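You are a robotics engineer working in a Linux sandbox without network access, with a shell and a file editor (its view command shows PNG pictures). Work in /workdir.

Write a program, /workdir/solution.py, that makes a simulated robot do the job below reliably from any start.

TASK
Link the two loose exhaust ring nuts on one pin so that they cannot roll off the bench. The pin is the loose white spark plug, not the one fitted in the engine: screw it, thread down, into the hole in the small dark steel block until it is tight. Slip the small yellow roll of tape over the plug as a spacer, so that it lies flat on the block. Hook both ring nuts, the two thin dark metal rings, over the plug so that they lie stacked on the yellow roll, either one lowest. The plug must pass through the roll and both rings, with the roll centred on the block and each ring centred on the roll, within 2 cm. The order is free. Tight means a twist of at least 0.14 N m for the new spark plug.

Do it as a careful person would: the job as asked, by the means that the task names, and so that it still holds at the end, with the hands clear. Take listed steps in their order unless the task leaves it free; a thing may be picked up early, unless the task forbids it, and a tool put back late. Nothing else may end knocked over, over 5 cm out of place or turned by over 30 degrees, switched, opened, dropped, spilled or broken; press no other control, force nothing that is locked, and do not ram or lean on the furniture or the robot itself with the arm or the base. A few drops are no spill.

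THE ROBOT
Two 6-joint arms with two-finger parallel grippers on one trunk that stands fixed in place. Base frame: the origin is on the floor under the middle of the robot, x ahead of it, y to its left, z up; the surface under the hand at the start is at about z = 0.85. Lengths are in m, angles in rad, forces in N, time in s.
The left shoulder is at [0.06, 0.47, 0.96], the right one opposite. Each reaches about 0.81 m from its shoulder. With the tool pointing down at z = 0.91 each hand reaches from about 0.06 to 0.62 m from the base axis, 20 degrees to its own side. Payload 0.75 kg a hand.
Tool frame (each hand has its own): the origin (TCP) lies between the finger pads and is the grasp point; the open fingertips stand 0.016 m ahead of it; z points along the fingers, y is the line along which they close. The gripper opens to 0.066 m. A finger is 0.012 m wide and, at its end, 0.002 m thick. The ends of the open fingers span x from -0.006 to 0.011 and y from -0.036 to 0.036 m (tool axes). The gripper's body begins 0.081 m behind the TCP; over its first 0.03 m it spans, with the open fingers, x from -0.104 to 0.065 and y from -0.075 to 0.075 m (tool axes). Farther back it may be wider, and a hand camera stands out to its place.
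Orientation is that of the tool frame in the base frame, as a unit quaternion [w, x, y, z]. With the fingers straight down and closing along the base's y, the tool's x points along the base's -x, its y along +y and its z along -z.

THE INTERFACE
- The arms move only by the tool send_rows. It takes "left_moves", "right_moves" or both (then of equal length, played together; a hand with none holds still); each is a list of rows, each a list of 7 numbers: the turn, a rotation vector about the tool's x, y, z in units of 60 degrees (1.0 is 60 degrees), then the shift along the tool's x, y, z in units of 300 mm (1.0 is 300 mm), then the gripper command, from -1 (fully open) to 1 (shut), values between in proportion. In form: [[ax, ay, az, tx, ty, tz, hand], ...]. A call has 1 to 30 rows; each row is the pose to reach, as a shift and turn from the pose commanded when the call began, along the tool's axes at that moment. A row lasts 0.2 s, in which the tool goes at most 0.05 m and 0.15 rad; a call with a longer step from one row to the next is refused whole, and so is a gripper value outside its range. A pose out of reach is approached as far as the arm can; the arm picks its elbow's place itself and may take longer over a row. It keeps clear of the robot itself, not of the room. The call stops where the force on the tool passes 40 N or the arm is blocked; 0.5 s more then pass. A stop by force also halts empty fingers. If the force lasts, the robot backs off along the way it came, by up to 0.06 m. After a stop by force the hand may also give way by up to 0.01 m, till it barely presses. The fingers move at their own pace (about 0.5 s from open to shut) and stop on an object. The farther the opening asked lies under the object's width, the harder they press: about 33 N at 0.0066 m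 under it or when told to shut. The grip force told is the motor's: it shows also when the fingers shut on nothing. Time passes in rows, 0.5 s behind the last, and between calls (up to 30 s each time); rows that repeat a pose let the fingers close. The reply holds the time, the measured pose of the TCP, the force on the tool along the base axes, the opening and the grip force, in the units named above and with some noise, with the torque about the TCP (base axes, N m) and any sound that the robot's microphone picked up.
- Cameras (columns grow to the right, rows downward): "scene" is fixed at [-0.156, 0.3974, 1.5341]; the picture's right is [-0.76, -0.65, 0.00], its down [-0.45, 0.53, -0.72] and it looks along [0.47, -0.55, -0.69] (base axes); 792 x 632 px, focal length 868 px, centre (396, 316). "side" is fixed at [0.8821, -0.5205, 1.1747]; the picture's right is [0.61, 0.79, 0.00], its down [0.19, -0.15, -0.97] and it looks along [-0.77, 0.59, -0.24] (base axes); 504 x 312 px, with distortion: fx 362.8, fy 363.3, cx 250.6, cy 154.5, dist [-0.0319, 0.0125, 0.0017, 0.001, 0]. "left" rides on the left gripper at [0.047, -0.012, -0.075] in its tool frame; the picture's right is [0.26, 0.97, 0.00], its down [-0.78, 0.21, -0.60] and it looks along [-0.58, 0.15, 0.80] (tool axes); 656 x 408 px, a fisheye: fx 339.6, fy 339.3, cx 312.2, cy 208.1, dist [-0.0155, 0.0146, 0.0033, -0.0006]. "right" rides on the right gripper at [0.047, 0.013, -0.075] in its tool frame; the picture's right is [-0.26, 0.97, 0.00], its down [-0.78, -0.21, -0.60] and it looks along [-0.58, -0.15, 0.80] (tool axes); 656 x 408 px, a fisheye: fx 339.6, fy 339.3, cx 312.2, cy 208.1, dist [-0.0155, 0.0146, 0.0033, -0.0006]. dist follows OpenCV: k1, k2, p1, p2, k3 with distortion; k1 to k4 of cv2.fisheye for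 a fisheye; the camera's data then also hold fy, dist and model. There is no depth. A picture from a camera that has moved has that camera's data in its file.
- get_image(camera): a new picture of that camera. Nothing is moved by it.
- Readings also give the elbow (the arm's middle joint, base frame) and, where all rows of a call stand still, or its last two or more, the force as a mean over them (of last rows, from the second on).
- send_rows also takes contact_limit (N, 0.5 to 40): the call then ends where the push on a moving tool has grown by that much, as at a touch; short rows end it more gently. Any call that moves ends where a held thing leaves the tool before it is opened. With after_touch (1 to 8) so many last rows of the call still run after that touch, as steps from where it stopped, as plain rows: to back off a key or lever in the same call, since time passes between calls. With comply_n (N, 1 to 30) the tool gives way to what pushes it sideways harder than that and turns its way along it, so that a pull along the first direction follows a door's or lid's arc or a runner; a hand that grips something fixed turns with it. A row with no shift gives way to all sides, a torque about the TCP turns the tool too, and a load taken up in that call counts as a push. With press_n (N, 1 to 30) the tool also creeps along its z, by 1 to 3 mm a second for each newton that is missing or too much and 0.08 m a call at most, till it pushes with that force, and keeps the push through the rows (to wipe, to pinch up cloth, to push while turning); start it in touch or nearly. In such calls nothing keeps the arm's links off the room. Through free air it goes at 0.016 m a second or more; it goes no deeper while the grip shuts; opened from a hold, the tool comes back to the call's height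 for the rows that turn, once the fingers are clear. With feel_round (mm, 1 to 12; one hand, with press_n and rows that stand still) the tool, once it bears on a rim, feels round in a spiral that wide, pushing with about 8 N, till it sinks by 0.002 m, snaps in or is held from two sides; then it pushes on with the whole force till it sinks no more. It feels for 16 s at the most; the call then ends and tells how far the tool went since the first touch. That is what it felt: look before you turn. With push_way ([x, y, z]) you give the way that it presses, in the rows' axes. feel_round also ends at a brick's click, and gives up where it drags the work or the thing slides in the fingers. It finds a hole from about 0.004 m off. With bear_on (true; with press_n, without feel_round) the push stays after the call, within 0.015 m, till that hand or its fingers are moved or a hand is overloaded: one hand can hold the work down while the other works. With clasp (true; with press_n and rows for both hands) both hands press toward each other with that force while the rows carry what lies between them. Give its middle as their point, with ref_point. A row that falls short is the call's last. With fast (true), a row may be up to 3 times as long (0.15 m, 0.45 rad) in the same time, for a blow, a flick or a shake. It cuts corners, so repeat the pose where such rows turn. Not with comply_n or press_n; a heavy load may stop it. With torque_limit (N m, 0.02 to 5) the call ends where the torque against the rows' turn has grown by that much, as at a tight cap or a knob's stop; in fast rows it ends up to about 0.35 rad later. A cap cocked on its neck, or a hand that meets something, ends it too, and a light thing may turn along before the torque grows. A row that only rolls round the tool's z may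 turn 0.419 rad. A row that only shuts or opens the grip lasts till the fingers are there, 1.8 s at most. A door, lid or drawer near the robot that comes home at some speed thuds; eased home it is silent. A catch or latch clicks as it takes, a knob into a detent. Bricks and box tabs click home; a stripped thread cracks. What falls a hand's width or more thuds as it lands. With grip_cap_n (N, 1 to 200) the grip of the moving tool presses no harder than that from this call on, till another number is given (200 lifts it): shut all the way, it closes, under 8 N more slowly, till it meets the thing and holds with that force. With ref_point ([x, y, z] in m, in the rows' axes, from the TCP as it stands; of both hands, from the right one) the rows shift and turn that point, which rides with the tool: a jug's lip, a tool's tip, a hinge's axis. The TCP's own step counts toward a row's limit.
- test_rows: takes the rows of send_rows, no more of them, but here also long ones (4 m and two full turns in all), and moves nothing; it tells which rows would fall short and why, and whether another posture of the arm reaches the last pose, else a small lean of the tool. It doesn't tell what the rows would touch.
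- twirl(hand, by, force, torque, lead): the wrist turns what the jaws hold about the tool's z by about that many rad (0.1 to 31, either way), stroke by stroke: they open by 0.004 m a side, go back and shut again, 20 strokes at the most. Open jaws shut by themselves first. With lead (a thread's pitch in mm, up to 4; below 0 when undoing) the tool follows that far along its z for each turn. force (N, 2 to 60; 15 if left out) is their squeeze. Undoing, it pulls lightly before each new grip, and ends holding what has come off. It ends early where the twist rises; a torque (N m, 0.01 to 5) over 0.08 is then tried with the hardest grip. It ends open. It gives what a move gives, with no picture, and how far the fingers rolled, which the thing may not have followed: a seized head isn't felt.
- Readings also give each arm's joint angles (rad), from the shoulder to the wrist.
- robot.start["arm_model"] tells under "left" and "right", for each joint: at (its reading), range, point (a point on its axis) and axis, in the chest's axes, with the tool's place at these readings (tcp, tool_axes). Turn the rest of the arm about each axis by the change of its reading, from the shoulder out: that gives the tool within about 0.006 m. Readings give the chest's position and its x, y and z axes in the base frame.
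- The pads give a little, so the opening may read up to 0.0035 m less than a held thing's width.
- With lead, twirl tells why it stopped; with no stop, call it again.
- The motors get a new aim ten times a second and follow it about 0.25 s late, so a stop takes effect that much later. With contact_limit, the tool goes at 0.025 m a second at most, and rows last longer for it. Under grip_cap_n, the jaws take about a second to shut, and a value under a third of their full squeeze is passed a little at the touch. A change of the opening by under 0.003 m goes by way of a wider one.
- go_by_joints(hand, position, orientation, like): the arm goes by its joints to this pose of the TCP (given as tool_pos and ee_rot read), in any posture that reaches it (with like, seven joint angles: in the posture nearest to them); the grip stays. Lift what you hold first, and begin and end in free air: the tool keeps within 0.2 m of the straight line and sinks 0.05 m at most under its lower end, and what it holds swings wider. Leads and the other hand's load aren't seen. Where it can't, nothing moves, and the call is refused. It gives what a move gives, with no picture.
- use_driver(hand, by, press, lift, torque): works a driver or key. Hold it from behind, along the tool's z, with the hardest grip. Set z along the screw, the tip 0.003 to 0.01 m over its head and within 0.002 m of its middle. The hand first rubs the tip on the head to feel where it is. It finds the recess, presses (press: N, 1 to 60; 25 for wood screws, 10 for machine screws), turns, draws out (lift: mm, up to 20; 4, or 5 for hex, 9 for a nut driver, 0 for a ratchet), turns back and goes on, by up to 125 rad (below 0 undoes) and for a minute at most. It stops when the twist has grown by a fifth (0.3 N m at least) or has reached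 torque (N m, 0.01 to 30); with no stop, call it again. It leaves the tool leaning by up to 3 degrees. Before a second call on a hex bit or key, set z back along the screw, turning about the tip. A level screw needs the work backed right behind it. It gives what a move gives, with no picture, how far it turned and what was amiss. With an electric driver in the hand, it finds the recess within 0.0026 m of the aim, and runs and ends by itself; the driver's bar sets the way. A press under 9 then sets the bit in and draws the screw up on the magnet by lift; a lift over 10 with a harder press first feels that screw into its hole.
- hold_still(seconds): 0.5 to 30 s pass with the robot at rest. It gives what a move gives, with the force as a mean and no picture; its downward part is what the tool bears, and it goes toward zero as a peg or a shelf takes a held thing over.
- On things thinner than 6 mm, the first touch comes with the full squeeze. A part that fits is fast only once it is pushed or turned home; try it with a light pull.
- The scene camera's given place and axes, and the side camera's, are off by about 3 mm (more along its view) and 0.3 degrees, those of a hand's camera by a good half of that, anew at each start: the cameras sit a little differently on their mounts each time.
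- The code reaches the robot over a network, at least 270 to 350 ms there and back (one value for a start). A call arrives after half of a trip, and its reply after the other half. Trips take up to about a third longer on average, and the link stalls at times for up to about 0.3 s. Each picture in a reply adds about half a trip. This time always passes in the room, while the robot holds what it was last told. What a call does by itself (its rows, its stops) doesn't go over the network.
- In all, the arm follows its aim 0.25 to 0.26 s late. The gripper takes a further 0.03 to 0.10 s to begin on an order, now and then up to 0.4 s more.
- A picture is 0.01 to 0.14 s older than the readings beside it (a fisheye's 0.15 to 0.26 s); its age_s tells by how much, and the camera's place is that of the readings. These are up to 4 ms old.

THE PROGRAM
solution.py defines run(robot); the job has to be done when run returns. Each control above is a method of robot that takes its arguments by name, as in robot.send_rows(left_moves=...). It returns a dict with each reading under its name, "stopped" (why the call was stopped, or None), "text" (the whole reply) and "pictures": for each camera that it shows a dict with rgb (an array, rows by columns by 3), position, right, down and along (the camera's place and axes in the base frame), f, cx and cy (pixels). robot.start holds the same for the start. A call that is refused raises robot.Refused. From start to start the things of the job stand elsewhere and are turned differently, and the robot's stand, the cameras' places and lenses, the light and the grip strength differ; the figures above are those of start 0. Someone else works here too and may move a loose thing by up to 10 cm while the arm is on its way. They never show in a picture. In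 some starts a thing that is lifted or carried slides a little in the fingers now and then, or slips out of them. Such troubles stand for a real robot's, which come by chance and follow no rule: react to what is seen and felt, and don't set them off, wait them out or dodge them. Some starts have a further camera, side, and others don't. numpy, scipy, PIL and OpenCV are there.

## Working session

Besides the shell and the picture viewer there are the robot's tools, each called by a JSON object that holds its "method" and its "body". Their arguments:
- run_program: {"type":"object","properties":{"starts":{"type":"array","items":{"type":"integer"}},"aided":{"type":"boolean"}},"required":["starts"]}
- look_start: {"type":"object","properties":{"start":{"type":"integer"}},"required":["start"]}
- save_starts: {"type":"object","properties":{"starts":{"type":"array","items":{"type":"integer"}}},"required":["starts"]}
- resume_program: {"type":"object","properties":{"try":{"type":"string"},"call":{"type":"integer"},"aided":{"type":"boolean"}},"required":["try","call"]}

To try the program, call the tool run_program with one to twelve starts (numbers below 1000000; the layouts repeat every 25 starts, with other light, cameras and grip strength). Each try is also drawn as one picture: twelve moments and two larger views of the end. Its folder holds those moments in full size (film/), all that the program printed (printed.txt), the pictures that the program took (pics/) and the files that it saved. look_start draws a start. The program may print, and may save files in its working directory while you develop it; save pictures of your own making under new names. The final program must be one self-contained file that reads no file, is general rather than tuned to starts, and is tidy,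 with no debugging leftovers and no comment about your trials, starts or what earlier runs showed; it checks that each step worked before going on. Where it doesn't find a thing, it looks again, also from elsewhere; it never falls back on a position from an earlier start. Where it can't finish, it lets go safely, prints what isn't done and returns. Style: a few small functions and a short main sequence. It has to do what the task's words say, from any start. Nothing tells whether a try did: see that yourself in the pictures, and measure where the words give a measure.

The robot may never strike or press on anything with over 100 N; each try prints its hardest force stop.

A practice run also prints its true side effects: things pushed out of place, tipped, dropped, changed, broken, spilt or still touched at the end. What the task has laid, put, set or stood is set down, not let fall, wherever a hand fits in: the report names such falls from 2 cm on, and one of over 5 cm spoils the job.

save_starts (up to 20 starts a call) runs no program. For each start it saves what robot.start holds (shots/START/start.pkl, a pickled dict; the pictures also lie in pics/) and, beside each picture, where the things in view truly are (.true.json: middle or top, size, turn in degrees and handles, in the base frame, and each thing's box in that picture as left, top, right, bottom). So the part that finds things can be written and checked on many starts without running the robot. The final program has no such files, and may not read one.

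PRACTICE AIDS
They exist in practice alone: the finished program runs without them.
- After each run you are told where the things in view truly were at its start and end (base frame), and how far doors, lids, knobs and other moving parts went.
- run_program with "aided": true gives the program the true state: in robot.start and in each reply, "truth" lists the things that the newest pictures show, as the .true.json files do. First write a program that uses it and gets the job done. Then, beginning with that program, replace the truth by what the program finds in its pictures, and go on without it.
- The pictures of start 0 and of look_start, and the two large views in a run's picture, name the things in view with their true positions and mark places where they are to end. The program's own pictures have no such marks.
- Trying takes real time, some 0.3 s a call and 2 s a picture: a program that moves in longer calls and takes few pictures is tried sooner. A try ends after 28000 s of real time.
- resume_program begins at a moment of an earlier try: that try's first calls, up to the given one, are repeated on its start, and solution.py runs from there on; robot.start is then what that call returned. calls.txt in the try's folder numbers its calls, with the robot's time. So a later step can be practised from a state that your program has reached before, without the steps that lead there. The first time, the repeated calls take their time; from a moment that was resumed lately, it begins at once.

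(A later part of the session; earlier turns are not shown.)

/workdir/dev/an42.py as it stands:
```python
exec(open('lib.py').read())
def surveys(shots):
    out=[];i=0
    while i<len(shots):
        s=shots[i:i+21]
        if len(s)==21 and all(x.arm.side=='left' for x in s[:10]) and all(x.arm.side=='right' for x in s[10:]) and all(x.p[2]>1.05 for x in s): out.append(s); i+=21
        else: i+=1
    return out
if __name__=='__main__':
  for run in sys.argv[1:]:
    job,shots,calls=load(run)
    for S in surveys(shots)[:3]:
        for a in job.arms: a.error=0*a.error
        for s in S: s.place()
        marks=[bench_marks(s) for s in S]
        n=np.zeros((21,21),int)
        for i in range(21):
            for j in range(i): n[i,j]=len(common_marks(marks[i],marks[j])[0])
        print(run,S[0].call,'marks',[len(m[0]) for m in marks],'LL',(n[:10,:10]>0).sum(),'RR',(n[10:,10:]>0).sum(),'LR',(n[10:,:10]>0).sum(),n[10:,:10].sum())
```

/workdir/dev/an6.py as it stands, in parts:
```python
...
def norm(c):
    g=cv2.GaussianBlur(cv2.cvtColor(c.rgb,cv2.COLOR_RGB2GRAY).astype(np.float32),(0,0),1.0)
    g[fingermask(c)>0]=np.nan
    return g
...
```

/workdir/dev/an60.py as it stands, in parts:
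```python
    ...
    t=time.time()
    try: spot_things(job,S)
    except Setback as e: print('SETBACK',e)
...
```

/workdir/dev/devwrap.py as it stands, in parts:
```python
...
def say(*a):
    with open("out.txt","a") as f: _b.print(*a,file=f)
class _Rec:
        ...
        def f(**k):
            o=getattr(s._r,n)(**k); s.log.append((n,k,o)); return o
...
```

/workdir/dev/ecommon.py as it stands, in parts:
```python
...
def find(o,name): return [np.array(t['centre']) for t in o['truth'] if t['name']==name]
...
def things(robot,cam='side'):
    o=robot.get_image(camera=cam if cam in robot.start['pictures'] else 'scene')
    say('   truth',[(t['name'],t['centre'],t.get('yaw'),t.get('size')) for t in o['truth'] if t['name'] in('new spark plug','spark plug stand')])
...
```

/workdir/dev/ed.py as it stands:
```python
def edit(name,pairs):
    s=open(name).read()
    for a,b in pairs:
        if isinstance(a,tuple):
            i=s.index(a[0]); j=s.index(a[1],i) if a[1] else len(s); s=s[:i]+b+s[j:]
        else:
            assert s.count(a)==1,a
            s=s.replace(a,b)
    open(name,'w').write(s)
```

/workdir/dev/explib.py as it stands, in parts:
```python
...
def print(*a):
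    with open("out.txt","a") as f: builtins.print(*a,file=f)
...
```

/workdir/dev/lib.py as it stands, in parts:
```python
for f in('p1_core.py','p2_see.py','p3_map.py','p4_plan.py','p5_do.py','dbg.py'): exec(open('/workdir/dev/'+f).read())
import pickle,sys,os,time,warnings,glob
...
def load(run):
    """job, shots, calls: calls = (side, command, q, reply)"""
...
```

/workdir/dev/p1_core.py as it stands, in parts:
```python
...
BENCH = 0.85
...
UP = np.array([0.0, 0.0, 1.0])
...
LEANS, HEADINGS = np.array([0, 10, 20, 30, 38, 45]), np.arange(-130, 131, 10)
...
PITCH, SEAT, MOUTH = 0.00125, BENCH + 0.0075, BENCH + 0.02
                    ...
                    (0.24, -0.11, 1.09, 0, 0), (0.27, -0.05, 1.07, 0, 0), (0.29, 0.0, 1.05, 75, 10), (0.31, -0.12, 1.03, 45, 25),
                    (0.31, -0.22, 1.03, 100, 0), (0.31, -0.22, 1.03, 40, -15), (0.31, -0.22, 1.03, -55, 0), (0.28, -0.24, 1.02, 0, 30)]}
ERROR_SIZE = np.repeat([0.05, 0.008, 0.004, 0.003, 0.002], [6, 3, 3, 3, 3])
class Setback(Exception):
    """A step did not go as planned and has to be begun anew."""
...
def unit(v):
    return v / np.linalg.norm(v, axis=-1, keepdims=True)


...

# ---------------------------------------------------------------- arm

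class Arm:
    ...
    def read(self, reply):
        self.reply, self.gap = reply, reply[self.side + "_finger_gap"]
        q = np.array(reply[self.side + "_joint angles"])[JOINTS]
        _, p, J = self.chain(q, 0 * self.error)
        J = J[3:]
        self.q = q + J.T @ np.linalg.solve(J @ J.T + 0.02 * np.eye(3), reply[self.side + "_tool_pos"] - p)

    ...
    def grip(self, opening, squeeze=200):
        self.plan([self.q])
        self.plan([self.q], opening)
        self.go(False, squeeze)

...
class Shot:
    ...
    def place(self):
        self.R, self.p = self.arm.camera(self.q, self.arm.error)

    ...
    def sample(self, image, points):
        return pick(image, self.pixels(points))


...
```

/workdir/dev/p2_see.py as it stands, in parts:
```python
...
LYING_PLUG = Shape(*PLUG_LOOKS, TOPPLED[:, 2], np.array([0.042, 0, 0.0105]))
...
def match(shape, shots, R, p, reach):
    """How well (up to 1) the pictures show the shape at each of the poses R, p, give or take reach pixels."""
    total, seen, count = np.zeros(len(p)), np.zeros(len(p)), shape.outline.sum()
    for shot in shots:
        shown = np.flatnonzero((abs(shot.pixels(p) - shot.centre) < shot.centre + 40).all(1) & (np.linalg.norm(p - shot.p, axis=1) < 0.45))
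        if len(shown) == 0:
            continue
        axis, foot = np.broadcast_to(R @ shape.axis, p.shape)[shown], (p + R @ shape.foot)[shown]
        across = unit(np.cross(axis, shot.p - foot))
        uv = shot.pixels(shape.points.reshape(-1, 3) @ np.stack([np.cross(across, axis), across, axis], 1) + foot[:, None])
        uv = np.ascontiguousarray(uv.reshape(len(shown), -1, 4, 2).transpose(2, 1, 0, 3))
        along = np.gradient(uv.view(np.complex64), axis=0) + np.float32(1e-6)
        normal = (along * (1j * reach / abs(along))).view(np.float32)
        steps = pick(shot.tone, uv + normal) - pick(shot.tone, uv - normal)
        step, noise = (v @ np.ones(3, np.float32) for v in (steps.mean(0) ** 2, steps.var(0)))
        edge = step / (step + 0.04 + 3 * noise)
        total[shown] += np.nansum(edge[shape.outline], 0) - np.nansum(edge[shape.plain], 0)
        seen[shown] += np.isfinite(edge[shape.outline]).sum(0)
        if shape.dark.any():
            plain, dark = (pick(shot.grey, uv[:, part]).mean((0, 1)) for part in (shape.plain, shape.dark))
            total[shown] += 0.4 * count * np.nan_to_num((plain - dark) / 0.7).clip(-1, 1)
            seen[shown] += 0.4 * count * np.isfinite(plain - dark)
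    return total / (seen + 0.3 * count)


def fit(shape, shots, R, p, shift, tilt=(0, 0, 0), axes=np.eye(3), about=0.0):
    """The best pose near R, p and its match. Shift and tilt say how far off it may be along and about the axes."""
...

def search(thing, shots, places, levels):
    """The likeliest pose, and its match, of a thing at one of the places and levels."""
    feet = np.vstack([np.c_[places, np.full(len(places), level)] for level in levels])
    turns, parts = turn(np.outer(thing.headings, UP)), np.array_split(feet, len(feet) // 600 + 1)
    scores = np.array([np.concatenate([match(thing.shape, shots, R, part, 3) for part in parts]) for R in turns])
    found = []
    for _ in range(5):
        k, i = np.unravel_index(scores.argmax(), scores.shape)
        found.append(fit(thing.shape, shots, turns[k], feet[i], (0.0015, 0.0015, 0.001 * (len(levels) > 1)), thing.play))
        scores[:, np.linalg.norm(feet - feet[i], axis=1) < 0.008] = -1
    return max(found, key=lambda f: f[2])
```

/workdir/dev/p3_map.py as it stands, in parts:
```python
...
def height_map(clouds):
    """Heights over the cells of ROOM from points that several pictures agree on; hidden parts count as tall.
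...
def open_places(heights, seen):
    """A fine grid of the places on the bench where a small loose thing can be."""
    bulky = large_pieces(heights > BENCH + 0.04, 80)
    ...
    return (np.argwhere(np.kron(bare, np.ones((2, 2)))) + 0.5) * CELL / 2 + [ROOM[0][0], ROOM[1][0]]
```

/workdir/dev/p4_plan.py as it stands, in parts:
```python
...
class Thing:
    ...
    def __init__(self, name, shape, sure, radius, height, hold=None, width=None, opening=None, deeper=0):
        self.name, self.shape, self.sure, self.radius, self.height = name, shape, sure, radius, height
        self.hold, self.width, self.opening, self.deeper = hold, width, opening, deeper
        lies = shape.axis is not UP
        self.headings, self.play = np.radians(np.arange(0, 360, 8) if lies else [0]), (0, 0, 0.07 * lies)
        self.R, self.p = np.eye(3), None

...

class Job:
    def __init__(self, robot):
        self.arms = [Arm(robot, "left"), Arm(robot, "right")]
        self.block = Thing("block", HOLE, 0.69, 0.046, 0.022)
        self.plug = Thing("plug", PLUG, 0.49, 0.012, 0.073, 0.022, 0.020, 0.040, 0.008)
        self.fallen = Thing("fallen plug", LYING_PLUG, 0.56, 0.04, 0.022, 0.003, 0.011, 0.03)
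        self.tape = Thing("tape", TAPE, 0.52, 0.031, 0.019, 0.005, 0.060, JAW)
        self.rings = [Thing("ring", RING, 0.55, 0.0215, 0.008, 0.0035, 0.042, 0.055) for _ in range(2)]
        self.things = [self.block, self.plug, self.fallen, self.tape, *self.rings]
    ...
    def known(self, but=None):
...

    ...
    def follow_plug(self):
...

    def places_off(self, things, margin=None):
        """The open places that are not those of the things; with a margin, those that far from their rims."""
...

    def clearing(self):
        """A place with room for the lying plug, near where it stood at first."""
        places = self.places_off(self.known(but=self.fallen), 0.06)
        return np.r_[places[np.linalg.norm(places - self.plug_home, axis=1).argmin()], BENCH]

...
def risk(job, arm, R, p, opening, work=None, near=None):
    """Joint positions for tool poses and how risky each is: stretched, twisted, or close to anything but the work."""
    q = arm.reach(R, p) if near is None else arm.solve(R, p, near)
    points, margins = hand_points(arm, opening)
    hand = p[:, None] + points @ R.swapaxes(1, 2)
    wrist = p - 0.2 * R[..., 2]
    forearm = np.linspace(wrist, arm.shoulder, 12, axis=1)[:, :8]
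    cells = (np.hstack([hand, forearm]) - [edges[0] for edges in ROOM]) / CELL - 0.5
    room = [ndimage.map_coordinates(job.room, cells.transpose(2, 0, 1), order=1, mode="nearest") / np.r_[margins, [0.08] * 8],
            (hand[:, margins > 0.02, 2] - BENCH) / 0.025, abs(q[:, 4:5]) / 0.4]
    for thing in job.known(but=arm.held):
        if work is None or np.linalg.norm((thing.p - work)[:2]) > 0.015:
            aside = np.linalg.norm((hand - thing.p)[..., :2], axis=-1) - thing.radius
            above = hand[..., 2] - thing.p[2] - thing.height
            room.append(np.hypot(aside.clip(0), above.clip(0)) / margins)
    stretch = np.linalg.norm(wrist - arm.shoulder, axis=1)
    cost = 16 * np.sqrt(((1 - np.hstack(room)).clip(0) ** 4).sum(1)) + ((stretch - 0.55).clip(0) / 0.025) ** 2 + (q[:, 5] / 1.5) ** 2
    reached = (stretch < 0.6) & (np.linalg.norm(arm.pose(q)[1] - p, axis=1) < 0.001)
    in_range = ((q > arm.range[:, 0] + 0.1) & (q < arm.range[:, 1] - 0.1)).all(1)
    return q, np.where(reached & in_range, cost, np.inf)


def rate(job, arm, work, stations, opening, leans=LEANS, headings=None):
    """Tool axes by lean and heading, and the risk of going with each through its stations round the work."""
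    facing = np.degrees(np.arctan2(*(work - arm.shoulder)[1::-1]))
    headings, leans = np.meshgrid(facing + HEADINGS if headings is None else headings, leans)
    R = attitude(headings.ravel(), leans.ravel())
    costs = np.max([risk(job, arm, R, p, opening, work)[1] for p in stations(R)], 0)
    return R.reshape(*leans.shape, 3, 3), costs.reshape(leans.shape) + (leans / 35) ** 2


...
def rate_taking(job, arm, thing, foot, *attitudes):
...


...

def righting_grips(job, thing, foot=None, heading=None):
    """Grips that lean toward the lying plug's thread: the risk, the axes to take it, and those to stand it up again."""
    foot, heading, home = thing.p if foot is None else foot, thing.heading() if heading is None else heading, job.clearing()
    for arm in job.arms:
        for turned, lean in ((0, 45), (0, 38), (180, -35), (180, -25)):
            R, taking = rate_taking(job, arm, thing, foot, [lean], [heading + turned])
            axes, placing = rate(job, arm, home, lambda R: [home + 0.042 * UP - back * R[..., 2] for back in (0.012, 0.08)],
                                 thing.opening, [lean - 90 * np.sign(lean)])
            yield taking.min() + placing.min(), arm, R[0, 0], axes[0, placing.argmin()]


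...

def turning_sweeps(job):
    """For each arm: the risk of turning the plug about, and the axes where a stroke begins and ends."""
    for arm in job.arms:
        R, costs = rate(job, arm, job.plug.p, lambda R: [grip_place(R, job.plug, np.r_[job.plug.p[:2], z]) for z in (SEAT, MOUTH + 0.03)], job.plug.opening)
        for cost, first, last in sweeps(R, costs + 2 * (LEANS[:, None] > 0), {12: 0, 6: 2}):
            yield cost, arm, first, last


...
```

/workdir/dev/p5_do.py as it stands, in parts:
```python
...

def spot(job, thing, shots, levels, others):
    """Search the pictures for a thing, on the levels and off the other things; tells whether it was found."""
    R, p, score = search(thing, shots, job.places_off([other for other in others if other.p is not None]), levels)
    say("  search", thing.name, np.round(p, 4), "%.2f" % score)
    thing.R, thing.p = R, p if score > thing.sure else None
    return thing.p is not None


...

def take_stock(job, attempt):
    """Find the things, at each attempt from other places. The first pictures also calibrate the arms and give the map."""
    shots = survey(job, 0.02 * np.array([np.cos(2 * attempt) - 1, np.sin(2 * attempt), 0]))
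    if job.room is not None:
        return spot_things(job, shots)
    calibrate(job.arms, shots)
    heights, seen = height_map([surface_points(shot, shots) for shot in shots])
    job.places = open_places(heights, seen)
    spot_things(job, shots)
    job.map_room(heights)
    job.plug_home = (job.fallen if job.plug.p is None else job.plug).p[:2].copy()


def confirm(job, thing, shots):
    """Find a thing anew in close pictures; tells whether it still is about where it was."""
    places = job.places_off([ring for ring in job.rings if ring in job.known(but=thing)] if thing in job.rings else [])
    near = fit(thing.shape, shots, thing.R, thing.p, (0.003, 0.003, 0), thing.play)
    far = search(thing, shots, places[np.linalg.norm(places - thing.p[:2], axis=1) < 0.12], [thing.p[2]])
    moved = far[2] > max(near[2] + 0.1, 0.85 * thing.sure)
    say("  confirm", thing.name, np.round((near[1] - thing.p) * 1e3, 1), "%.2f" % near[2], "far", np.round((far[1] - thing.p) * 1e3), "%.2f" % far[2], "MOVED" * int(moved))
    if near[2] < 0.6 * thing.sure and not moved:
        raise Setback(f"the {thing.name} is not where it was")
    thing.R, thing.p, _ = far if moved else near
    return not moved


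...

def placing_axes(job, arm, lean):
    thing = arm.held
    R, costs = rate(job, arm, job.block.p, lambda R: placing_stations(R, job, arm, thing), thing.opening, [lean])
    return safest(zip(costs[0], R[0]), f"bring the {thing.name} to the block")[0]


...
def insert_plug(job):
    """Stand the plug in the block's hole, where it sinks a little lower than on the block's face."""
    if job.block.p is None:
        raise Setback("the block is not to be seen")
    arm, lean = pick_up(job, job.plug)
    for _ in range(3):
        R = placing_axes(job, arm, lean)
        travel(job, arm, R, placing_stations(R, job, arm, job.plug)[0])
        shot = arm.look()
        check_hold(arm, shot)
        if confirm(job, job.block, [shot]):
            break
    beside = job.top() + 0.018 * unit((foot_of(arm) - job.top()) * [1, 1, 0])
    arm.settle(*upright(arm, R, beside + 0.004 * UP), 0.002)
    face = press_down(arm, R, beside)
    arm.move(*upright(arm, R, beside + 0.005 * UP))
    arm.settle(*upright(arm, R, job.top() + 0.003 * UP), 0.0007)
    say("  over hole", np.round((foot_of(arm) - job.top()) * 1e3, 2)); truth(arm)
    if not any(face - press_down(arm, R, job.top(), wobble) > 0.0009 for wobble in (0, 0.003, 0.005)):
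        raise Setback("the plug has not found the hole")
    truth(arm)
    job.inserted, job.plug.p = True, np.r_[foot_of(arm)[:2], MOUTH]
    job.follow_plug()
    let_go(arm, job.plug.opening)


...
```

```bash
cd /workdir/dev; sleep 120; tail -n +21 o1.txt; cat > an61.py <<'E'
exec(open('lib.py').read())
exec(open('an42.py').read().split("if __name__")[0].split("\n",1)[1])
for arg in sys.argv[1:]:
    run,k=arg.split(':')
    job,shots,calls=load(run); S=surveys(shots)[int(k)]
    c,errs=pickle.load(open('hm/015_'+run.split('_')[1]+'.pkl','rb'))
    for a,e in zip(job.arms,errs): a.error=e
    for s in S: s.place()
    P=open_places(*height_map(c))
    t=[t for s in S for t in s.truth if t['name']=='new spark plug'][0]; print(arg,t['centre'],t['tilt'],t['yaw'])
    R,p,sc=search(job.fallen,S,P[np.linalg.norm(P-t['centre'][:2],axis=1)<0.05],[BENCH])
    print(p,R[:,0],sc)
    for sh,ti in(((0.004,0.002,0.005),(0,0.25,0.07)),((0.006,0.003,0.006),(0,0.3,0.1))):
        R1,p1,s1=fit(LYING_PLUG,S,R,p+0.005*UP,sh,ti,R); print('  ',p1,R1[:,0],np.degrees(np.arcsin(R1[2,0])).round(),s1,'centre',p1+R1@(LYING_PLUG.foot+0.0365*LYING_PLUG.axis))
E
python3 an61.py 019_start9:0 019_start14:1 019_start12:0 019_start0:0
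```

```text
SETBACK the plug is not to be seen
  time 200 False
019_start20:0 27828 [('stand', [0.455, -0.006, 0.861], 0), ('tape', [0.506, -0.221, 0.86], 0), ('nut', [0.378, 0.147, 0.855], 0), ('nut', [0.366, 0.19, 0.855], 0), ('plug', [0.455, -0.006, 0.907], 0)]
  search block [0.349  0.3886 0.85  ] 0.62
  search plug [ 0.4527 -0.0093  0.8701] 0.64
  search tape [ 0.5028 -0.2244  0.85  ] 0.72
  search ring [0.3662 0.187  0.85  ] 0.83
  search ring [0.3778 0.1434 0.85  ] 0.83
  time 20 True
019_start9:0 [0.342, -0.076, 0.867] 71 -47.0
[ 0.3452 -0.0648  0.85  ] [0.2286 0.9735 0.    ] 0.49168781528259786
   [ 0.3417 -0.0613  0.8576] [ 0.2959  0.9513 -0.0869] -5.0 0.547719259650029 centre [ 0.3436 -0.0552  0.8676]
   [ 0.3408 -0.0599  0.86  ] [0.2281 0.9728 0.0415] 2.0 0.567137319178388 centre [ 0.3419 -0.055   0.8707]
019_start14:1 [0.386, -0.067, 0.86] 96 -97.0
[ 0.3968 -0.0616  0.85  ] [-0.9925  0.1226  0.    ] 0.5516305831638543
   [ 0.3963 -0.0616  0.8495] [-0.9909  0.1045  0.0842] 5.0 0.6008302964068748 centre [ 0.3917 -0.0612  0.8604]
   [ 0.3965 -0.0615  0.8496] [-0.9913  0.1063  0.0777] 4.0 0.6004406890353641 centre [ 0.3918 -0.061   0.8605]
019_start12:0 [0.382, -0.126, 0.86] 96 -40.0
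[ 0.3867 -0.1168  0.85  ] [-0.6001 -0.7999  0.    ] 0.6739704988770566
   [ 0.3865 -0.1177  0.8497] [-0.6382 -0.7655  0.0822] 5.0 0.7109784097284884 centre [ 0.3836 -0.1213  0.8606]
   [ 0.3865 -0.118   0.8496] [-0.6425 -0.761   0.0896] 5.0 0.7118977060253988 centre [ 0.3836 -0.1214  0.8606]
019_start0:0 [0.363, -0.116, 0.86] 96 -11.0
[ 0.3642 -0.1094  0.85  ] [-0.1357 -0.9907  0.    ] 0.7237571241334081
   [ 0.3644 -0.1106  0.8498] [-0.1552 -0.9866  0.0509] 3.0 0.7303025128325699 centre [ 0.3636 -0.1155  0.8606]
   [ 0.3644 -0.1106  0.85  ] [-0.1557 -0.986   0.0597] 3.0 0.7294847178608647 centre [ 0.3636 -0.1154  0.8608]
```

```bash
cd /workdir/dev; python3 - <<'E'
from ed import edit
edit('p2_see.py',[
(("def search(",None),'''def search(thing, shots, places, levels, pitches=None):
    """The likeliest pose, and its match, of a thing at one of the places and levels."""
    feet = np.vstack([np.c_[places, np.full(len(places), level)] for level in levels])
    turns = [np.eye(3)] if not thing.lies else [lying(heading, pitch) for heading in range(0, 360, 8) for pitch in pitches or [5]]
    parts, found = np.array_split(feet, len(feet) // 600 + 1), []
    scores = np.array([np.concatenate([match(thing.shape, shots, R, part, 3) for part in parts]) for R in turns])
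    for _ in range(5):
        k, i = np.unravel_index(scores.argmax(), scores.shape)
        shift, tilt = (0.0015, 0.0015, 0.001 * (len(levels) > 1)), np.array([0, 0.07, 0.07]) * thing.lies
        found.append(fit(thing.shape, shots, turns[k], feet[i], shift, tilt, turns[k]))
        scores[:, np.linalg.norm(feet - feet[i], axis=1) < 0.008] = -1
    return max(found, key=lambda f: f[2])
'''),
])
edit('p1_core.py',[
("# ---------------------------------------------------------------- arm",'''def lying(heading, pitch):
    """Axes of a thing whose x points toward the heading and rises by the pitch (degrees)."""
    return Rotation.from_euler("ZY", [heading, -pitch], degrees=True).as_matrix()


def bearing(direction):
    """The heading and the pitch of a direction (degrees)."""
    return np.degrees([np.arctan2(direction[1], direction[0]), np.arcsin(unit(direction)[2])])


# ---------------------------------------------------------------- arm'''),
])
edit('p4_plan.py',[
(("        lies = shape.axis","class Job"),'''        self.lies, self.R, self.p = shape is LYING_PLUG, np.eye(3), None


'''),
("        if work is None or np.linalg.norm((thing.p - work)[:2]) > 0.015:","        if work is None or not thing.lies and np.linalg.norm((thing.p - work)[:2]) > 0.015:"),
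("""    facing = np.degrees(np.arctan2(*(work - arm.shoulder)[1::-1]))
    headings, leans = np.meshgrid(facing + HEADINGS if""","""    headings, leans = np.meshgrid(bearing(work - arm.shoulder)[0] + HEADINGS if"""),
("    def clearing(self):",'''    def places_round(self, thing, reach):
        """The open places within reach of a thing; for a ring, all but that of the other ring."""
        places = self.places_off([ring for ring in self.known(but=thing) if ring.shape is thing.shape])
        return places[np.linalg.norm(places - thing.p[:2], axis=1) < reach]

    def clearing(self):'''),
(("def righting_grips","def turning_sweeps"),'''def righting_grips(job, thing, pose=None):
    """Grips that lean toward the lying plug's thread: the risk, the axes to take it, and those to stand it up again."""
    (axes, foot), home = pose or (thing.R, thing.p), job.clearing()
    heading, pitch = bearing(axes[:, 0])
    for arm in job.arms:
        for way, lean in ((1, 45), (1, 38), (-1, -35), (-1, -25)):
            R, taking = rate_taking(job, arm, thing, foot, [lean], [heading + 180 * (way < 0)])
            axes, placing = rate(job, arm, home, lambda R: [home + 0.042 * UP - back * R[..., 2] for back in (0.012, 0.08)],
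                                 thing.opening, [lean - way * (90 + pitch)])
            yield taking.min() + placing.min(), arm, R[0, 0], axes[0, placing.argmin()]


def laying_grips(job, thing):
    """Grips across the lying plug: the risk, the axes to take it, and those to lay it where it is easy to stand up."""
    (heading, pitch), home, headings = bearing(thing.R[:, 0]), job.clearing(), np.arange(0, 360, 20)
    righting = [min(grip[0] for grip in righting_grips(job, thing, (lying(new, 5), home))) for new in headings]
    for arm in job.arms:
        for way, lean in ((way, lean) for way in (1, -1) for lean in (-20, 0, 25, 45)):
            R, taking = rate_taking(job, arm, thing, thing.p, [lean], [heading + 180 * (way < 0)])
            axes, placing = rate_taking(job, arm, thing, home, [lean - way * pitch], headings + 180 * (way < 0))
            yield taking.min() + (placing + righting).min(), arm, R[0, 0], axes[0, (placing + righting).argmin()]


'''),
])
edit('p5_do.py',[
(("def spot(job","def take_stock"),'''def spot(thing, shots, *searches):
    """Make each search for a thing and keep the best find, if it is a sure one; tells whether it was."""
    finds = [search(thing, shots, *where) for where in searches]
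    say("  search", thing.name, [(np.round(p, 4), np.round(bearing(R[:, 0])), round(score, 2)) for R, p, score in finds])
    R, p, score = max(finds, key=lambda find: find[2])
    if score > thing.sure:
        thing.R, thing.p = R, p
    return score > thing.sure


def spot_plug(job, shots):
    """Find the block by its hole or by the plug in it; else the plug where it stands, lies, or leans on the block."""
    plug, on_block = job.plug, BENCH + job.block.height
    if job.tight or not spot(job.block, shots, (job.places, [BENCH])):
        spot(plug, shots, (job.places, [SEAT] if job.tight else np.linspace(BENCH, MOUTH, 6)))
    job.inserted = plug.p is not None and plug.p[2] > SEAT - 0.003
    if job.inserted:
        plug.p[2] = np.clip(plug.p[2] - PITCH, SEAT, MOUTH)
        return job.follow_plug()
    if job.tight or job.block.p is None:
        raise Setback("the block is not to be seen")
    near = job.places_round(job.block, 0.08)
    if not (spot(plug, shots, (job.places, [BENCH]), (near, [on_block])) or
            spot(job.fallen, shots, (job.places, [BENCH]), (near, [on_block]), (near, [BENCH + 0.007, BENCH + 0.011], [-20, 25]))):
        raise Setback("the plug is not to be seen")


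def spot_things(job, shots):
    """Find the things where they stand or have fallen: on the bench, or on one another."""
    for thing in job.things[1:]:
        thing.p = None
    spot_plug(job, shots)
    raised = [BENCH + thing.height for thing in (job.block, job.tape, job.rings[0])]
    for thing in (job.tape, *job.rings):
        if thing not in job.stack and not spot(thing, shots, (job.places_off(job.known()), [BENCH])):
            spot(thing, shots, (job.places_off([job.block]), raised))


'''),
(("    places = job.places_off([ring for ring","    moved = far"),'''    near = fit(thing.shape, shots, thing.R, thing.p, (0.003, 0.003, 0), (0, 0, 0.07 * thing.lies))
    far = search(thing, shots, job.places_round(thing, 0.12), [thing.p[2]])
'''),
('''    if job.block.p is None:
        raise Setback("the block is not to be seen")
    arm, lean''','''    arm, lean'''),
])
E
sed -i 's/    try: spot_things(job,S)/    job.plug_home=job.plug.p[:2].copy()\n    try:\n        spot_things(job,S)\n        if job.fallen.p is not None:\n            for g in (righting_grips,laying_grips):\n                t1=time.time(); c=min(g(job,job.fallen),key=lambda c:c[0]); print(g.__name__,c[0],describe(c[1:]),job.clearing(),time.time()-t1)/' an60.py
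(python3 an60.py 019_start14:1 019_start0:0 > o1.txt 2>&1 &) ; timeout 570 python3 an60.py 019_start9:0 019_start12:0; cat o1.txt
```

```text
019_start9:0 27060 [('stand', [0.346, -0.005, 0.861], 0), ('tape', [0.485, -0.025, 0.859], 0), ('nut', [0.286, 0.105, 0.854], 0), ('nut', [0.317, 0.19, 0.855], 0), ('plug', [0.342, -0.076, 0.867], 71)]
  search block [(array([ 0.3426, -0.0037,  0.85  ]), array([0., 0.]), np.float64(0.86))]
  search plug [(array([0.3076, 0.3245, 0.85  ]), array([0., 0.]), np.float64(0.37)), (array([0.3621, 0.0265, 0.872 ]), array([0., 0.]), np.float64(0.19))]
  search fallen plug [(array([0.3083, 0.1772, 0.8502]), array([-99.,  11.]), np.float64(0.52)), (array([ 0.3337, -0.0694,  0.872 ]), array([-114.,   16.]), np.float64(0.48)), (array([ 0.3393, -0.0649,  0.8597]), array([-98., -20.]), np.float64(0.71))]
  search tape [(array([ 0.4824, -0.0237,  0.85  ]), array([0., 0.]), np.float64(0.79))]
  search ring [(array([0.313 , 0.1905, 0.85  ]), array([0., 0.]), np.float64(0.85))]
  search ring [(array([0.2825, 0.1045, 0.85  ]), array([0., 0.]), np.float64(0.65))]
righting_grips 5.814865550532445 ['left', (82, -25), (-75, 45)] [ 0.3375 -0.1115  0.85  ] 0.3601036071777344
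laying_grips 10.899378883921365 ['right', (82, 0), (-80, -20)] [ 0.3375 -0.1115  0.85  ] 8.033915281295776
  time 189 False
019_start12:0 25944 [('stand', [0.333, -0.052, 0.861], 0), ('tape', [0.458, -0.275, 0.86], 0), ('nut', [0.305, 0.061, 0.855], 0), ('nut', [0.316, 0.14, 0.855], 0), ('plug', [0.382, -0.126, 0.86], 96)]
  search block [(array([ 0.3338, -0.0482,  0.85  ]), array([0., 0.]), np.float64(0.88))]
  search plug [(array([0.3114, 0.2807, 0.85  ]), array([0., 0.]), np.float64(0.38)), (array([ 0.3553, -0.1237,  0.872 ]), array([0., 0.]), np.float64(0.19))]
  search fallen plug [(array([ 0.3862, -0.1179,  0.85  ]), array([-130.,    5.]), np.float64(0.71)), (array([ 0.2747, -0.0674,  0.872 ]), array([-8.,  7.]), np.float64(0.31)), (array([ 0.3799, -0.1154,  0.8571]), array([-144.,   19.]), np.float64(0.54))]
  search tape [(array([ 0.4606, -0.2703,  0.85  ]), array([0., 0.]), np.float64(0.74))]
  search ring [(array([0.3174, 0.143 , 0.85  ]), array([0., 0.]), np.float64(0.86))]
  search ring [(array([0.3064, 0.0643, 0.85  ]), array([0., 0.]), np.float64(0.78))]
righting_grips inf ['left', (-130, 45), (165, -50)] [ 0.3465 -0.1535  0.85  ] 0.44583725929260254
laying_grips 9.933327781498573 ['right', (50, -20), (0, -15)] [ 0.3465 -0.1535  0.85  ] 7.048285245895386
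  time 145 False
019_start14:1 29060 [('stand', [0.355, 0.068, 0.861], 0), ('tape', [0.328, -0.147, 0.86], 180), ('nut', [0.328, 0.197, 0.855], 0), ('nut', [0.316, 0.24, 0.855], 0), ('plug', [0.386, -0.067, 0.86], 96)]
  search block [(array([0.3605, 0.0741, 0.85  ]), array([0., 0.]), np.float64(0.82))]
  search plug [(array([0.3687, 0.3997, 0.85  ]), array([0., 0.]), np.float64(0.4)), (array([0.3345, 0.1375, 0.872 ]), array([0., 0.]), np.float64(0.18))]
  search fallen plug [(array([0.3557, 0.3774, 0.85  ]), array([-12.,   6.]), np.float64(0.56)), (array([0.3357, 0.1521, 0.8718]), array([-87.,  -1.]), np.float64(0.32)), (array([0.3355, 0.1509, 0.8606]), array([-78.,  22.]), np.float64(0.36))]
SETBACK the plug is not to be seen
  time 166 False
019_start0:0 25756 [('stand', [0.428, -0.013, 0.861], 0), ('tape', [0.445, -0.203, 0.86], 0), ('nut', [0.328, 0.097, 0.855], 0), ('nut', [0.316, 0.14, 0.855], 0), ('plug', [0.363, -0.116, 0.86], 96)]
  search block [(array([ 0.4291, -0.0126,  0.85  ]), array([0., 0.]), np.float64(0.81))]
  search plug [(array([ 0.5504, -0.0978,  0.85  ]), array([0., 0.]), np.float64(0.34)), (array([ 0.5046, -0.0024,  0.872 ]), array([0., 0.]), np.float64(0.25))]
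  search fallen plug [(array([ 0.3642, -0.1107,  0.8499]), array([-99.,   3.]), np.float64(0.73)), (array([0.4667, 0.0549, 0.872 ]), array([-179.,    5.]), np.float64(0.3)), (array([0.4855, 0.0451, 0.8603]), array([-142.,  -15.]), np.float64(0.33))]
  search tape [(array([ 0.446 , -0.2035,  0.85  ]), array([0., 0.]), np.float64(0.72))]
  search ring [(array([0.3307, 0.0965, 0.85  ]), array([0., 0.]), np.float64(0.84))]
  search ring [(array([0.3191, 0.1402, 0.85  ]), array([0., 0.]), np.float64(0.82))]
righting_grips 11.796160311064039 ['right', (81, -25), (59, 68)] [ 0.3405 -0.1475  0.85  ] 0.3249030113220215
laying_grips 5.409286395372221 ['right', (81, 0), (120, 3)] [ 0.3405 -0.1475  0.85  ] 6.975162029266357
  time 144 False
```

```bash
cd /workdir/dev; cat > an62.py <<'E'
exec(open('lib.py').read())
exec(open('an42.py').read().split("if __name__")[0].split("\n",1)[1])
job,shots,calls=load('015_start14'); S=surveys(shots)[0]
np.set_printoptions(linewidth=250)
ys=np.arange(0.45,-0.46,-0.05); print('    ',np.round(ys*100).astype(int))
for x in np.arange(0.72,0.24,-0.04):
    P=np.array([[x,y,BENCH] for y in ys])[None]
    n=sum(np.isfinite(s.sample(s.grey,P))[0]*(np.linalg.norm(P[0]-s.p,axis=1)<0.45) for s in S)
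    print('%.2f'%x,' '.join('%3d'%v for v in n))
E
python3 an62.py
```

```text
     [ 45  40  35  30  25  20  15  10   5   0  -5 -10 -15 -20 -25 -30 -35 -40 -45]
0.72   0   0   0   0   0   0   0   0   0   0   0   0   0   0   0   0   0   0   0
0.68   0   0   0   0   0   0   0   0   0   0   0   0   0   0   0   0   0   0   0
0.64   0   0   0   0   0   0   1   0   0   0   1   0   2   2   0   0   0   0   0
0.60   0   0   0   0   0   2   2   2   1   3   4   3   3   3   2   1   1   0   0
0.56   0   0   0   1   1   3   3   5   6   6   5   5   5   4   3   2   2   1   1
0.52   0   0   0   2   5   6   5   8   9   9  10   9   8   6   5   4   3   3   2
0.48   0   0   3   4   8   7   8   9  12  12  12  11  11  11   7   6   5   4   2
0.44   0   3   4   6   7   8   8   9  12  11  11  12  13  10   9   5   6   5   4
0.40   0   3   5   6   7   8   9   9  13  13  11  14  14  11   8   6   6   4   4
0.36   2   5   6   6   8   8   8  13  14  16  15  13  12  11   8   8   6   6   4
0.32   4   6   7   8   9  10  13  13  14  14  13  13  13  12  10   9   9   7   7
0.28   3   5   6   8   9  10  11  13  14  12  12  12  13  12  10  10   9   6   6
```

```bash
cd /workdir/dev; python3 - <<'E'
from ed import edit
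edit('p1_core.py',[
("(0.31, -0.22, 1.03, -55, 0), (0.28, -0.24, 1.02, 0, 30)]}","(0.31, -0.22, 1.03, -55, 0), (0.28, -0.24, 1.02, 0, 30),\n                    (0.38, -0.18, 1.05, 15, 10), (0.40, -0.28, 1.05, 25, 10)]}"),
])
edit('p2_see.py',[("axis=1) < 0.45))","axis=1) < 0.5))")])
edit('p5_do.py',[
(("def spot_plug","def take_stock"),'''def spot_block(job, shots):
    """Find the block by its hole, or else by the plug that stands in it."""
    plug = job.plug
    if job.tight or not spot(job.block, shots, (job.places, [BENCH])):
        spot(plug, shots, (job.places, [SEAT] if job.tight else np.linspace(BENCH, MOUTH, 6)))
    job.inserted = plug.p is not None and plug.p[2] > SEAT - 0.003
    if job.inserted:
        plug.p[2] = np.clip(plug.p[2] - PITCH, SEAT, MOUTH)
        job.follow_plug()
    elif job.tight or job.block.p is None:
        raise Setback("the block is not to be seen")


def spot_plug(job, shots):
    """Find the loose plug where it stands, or where it lies or leans near the block."""
    near, on_block = job.places_round(job.block, 0.08), [BENCH + job.block.height]
    if not (spot(job.plug, shots, (job.places, [BENCH]), (near, on_block)) or
            spot(job.fallen, shots, (job.places_round(job.block, 0.27, job.rings), [BENCH]), (near, on_block),
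                 (near, [BENCH + 0.007, BENCH + 0.011], [-20, 25]))):
        raise Setback("the plug is not to be seen")


def spot_things(job, shots):
    """Find the things where they stand or have fallen: on the bench, or on one another."""
    for thing in job.things[1:]:
        thing.p = None
    spot_block(job, shots)
    raised = [BENCH + thing.height for thing in (job.block, job.tape, job.rings[0])]
    for thing in (job.tape, *job.rings):
        if thing not in job.stack and not spot(thing, shots, (job.places_off(job.known()), [BENCH])):
            spot(thing, shots, (job.places_off([job.block]), raised))
    if not job.inserted:
        spot_plug(job, shots)


'''),
("job.places_round(thing, 0.12), [thing.p[2]])","job.places_round(thing, 0.12, job.rings if thing in job.rings else []), [thing.p[2]])"),
])
edit('p4_plan.py',[
(("    def places_round","    def clearing"),'''    def places_round(self, thing, reach, others=()):
        """The open places within reach of a thing, but for those of the others."""
        places = self.places_off([other for other in others if other in self.known(but=thing)])
        return places[np.linalg.norm(places - thing.p[:2], axis=1) < reach]

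'''),
])
E
sh mk.sh; timeout 500 python3 an60.py 019_start14:1
```

```text
built
019_start14:1 29060 [('stand', [0.355, 0.068, 0.861], 0), ('tape', [0.328, -0.147, 0.86], 180), ('nut', [0.328, 0.197, 0.855], 0), ('nut', [0.316, 0.24, 0.855], 0), ('plug', [0.386, -0.067, 0.86], 96)]
  search block [(array([0.3606, 0.0746, 0.85  ]), array([0., 0.]), np.float64(0.83))]
  search tape [(array([ 0.3357, -0.1414,  0.85  ]), array([0., 0.]), np.float64(0.67))]
  search ring [(array([0.3337, 0.2023, 0.85  ]), array([0., 0.]), np.float64(0.83))]
  search ring [(array([0.3207, 0.2451, 0.85  ]), array([0., 0.]), np.float64(0.82))]
  search plug [(array([0.3686, 0.3997, 0.85  ]), array([0., 0.]), np.float64(0.4)), (array([0.3347, 0.1375, 0.872 ]), array([0., 0.]), np.float64(0.2))]
  search fallen plug [(array([ 0.3963, -0.0614,  0.8501]), array([173.,   4.]), np.float64(0.6)), (array([0.3357, 0.1521, 0.8718]), array([-87.,  -0.]), np.float64(0.28)), (array([0.3433, 0.1518, 0.8565]), array([-74.,  21.]), np.float64(0.35))]
righting_grips inf ['left', (173, 45), (179, -49)] [ 0.3465 -0.0425  0.85  ] 0.5440642833709717
laying_grips 8.740406274305235 ['right', (-7, 0), (-40, 4)] [ 0.3465 -0.0425  0.85  ] 8.666380643844604
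  time 151 False
```

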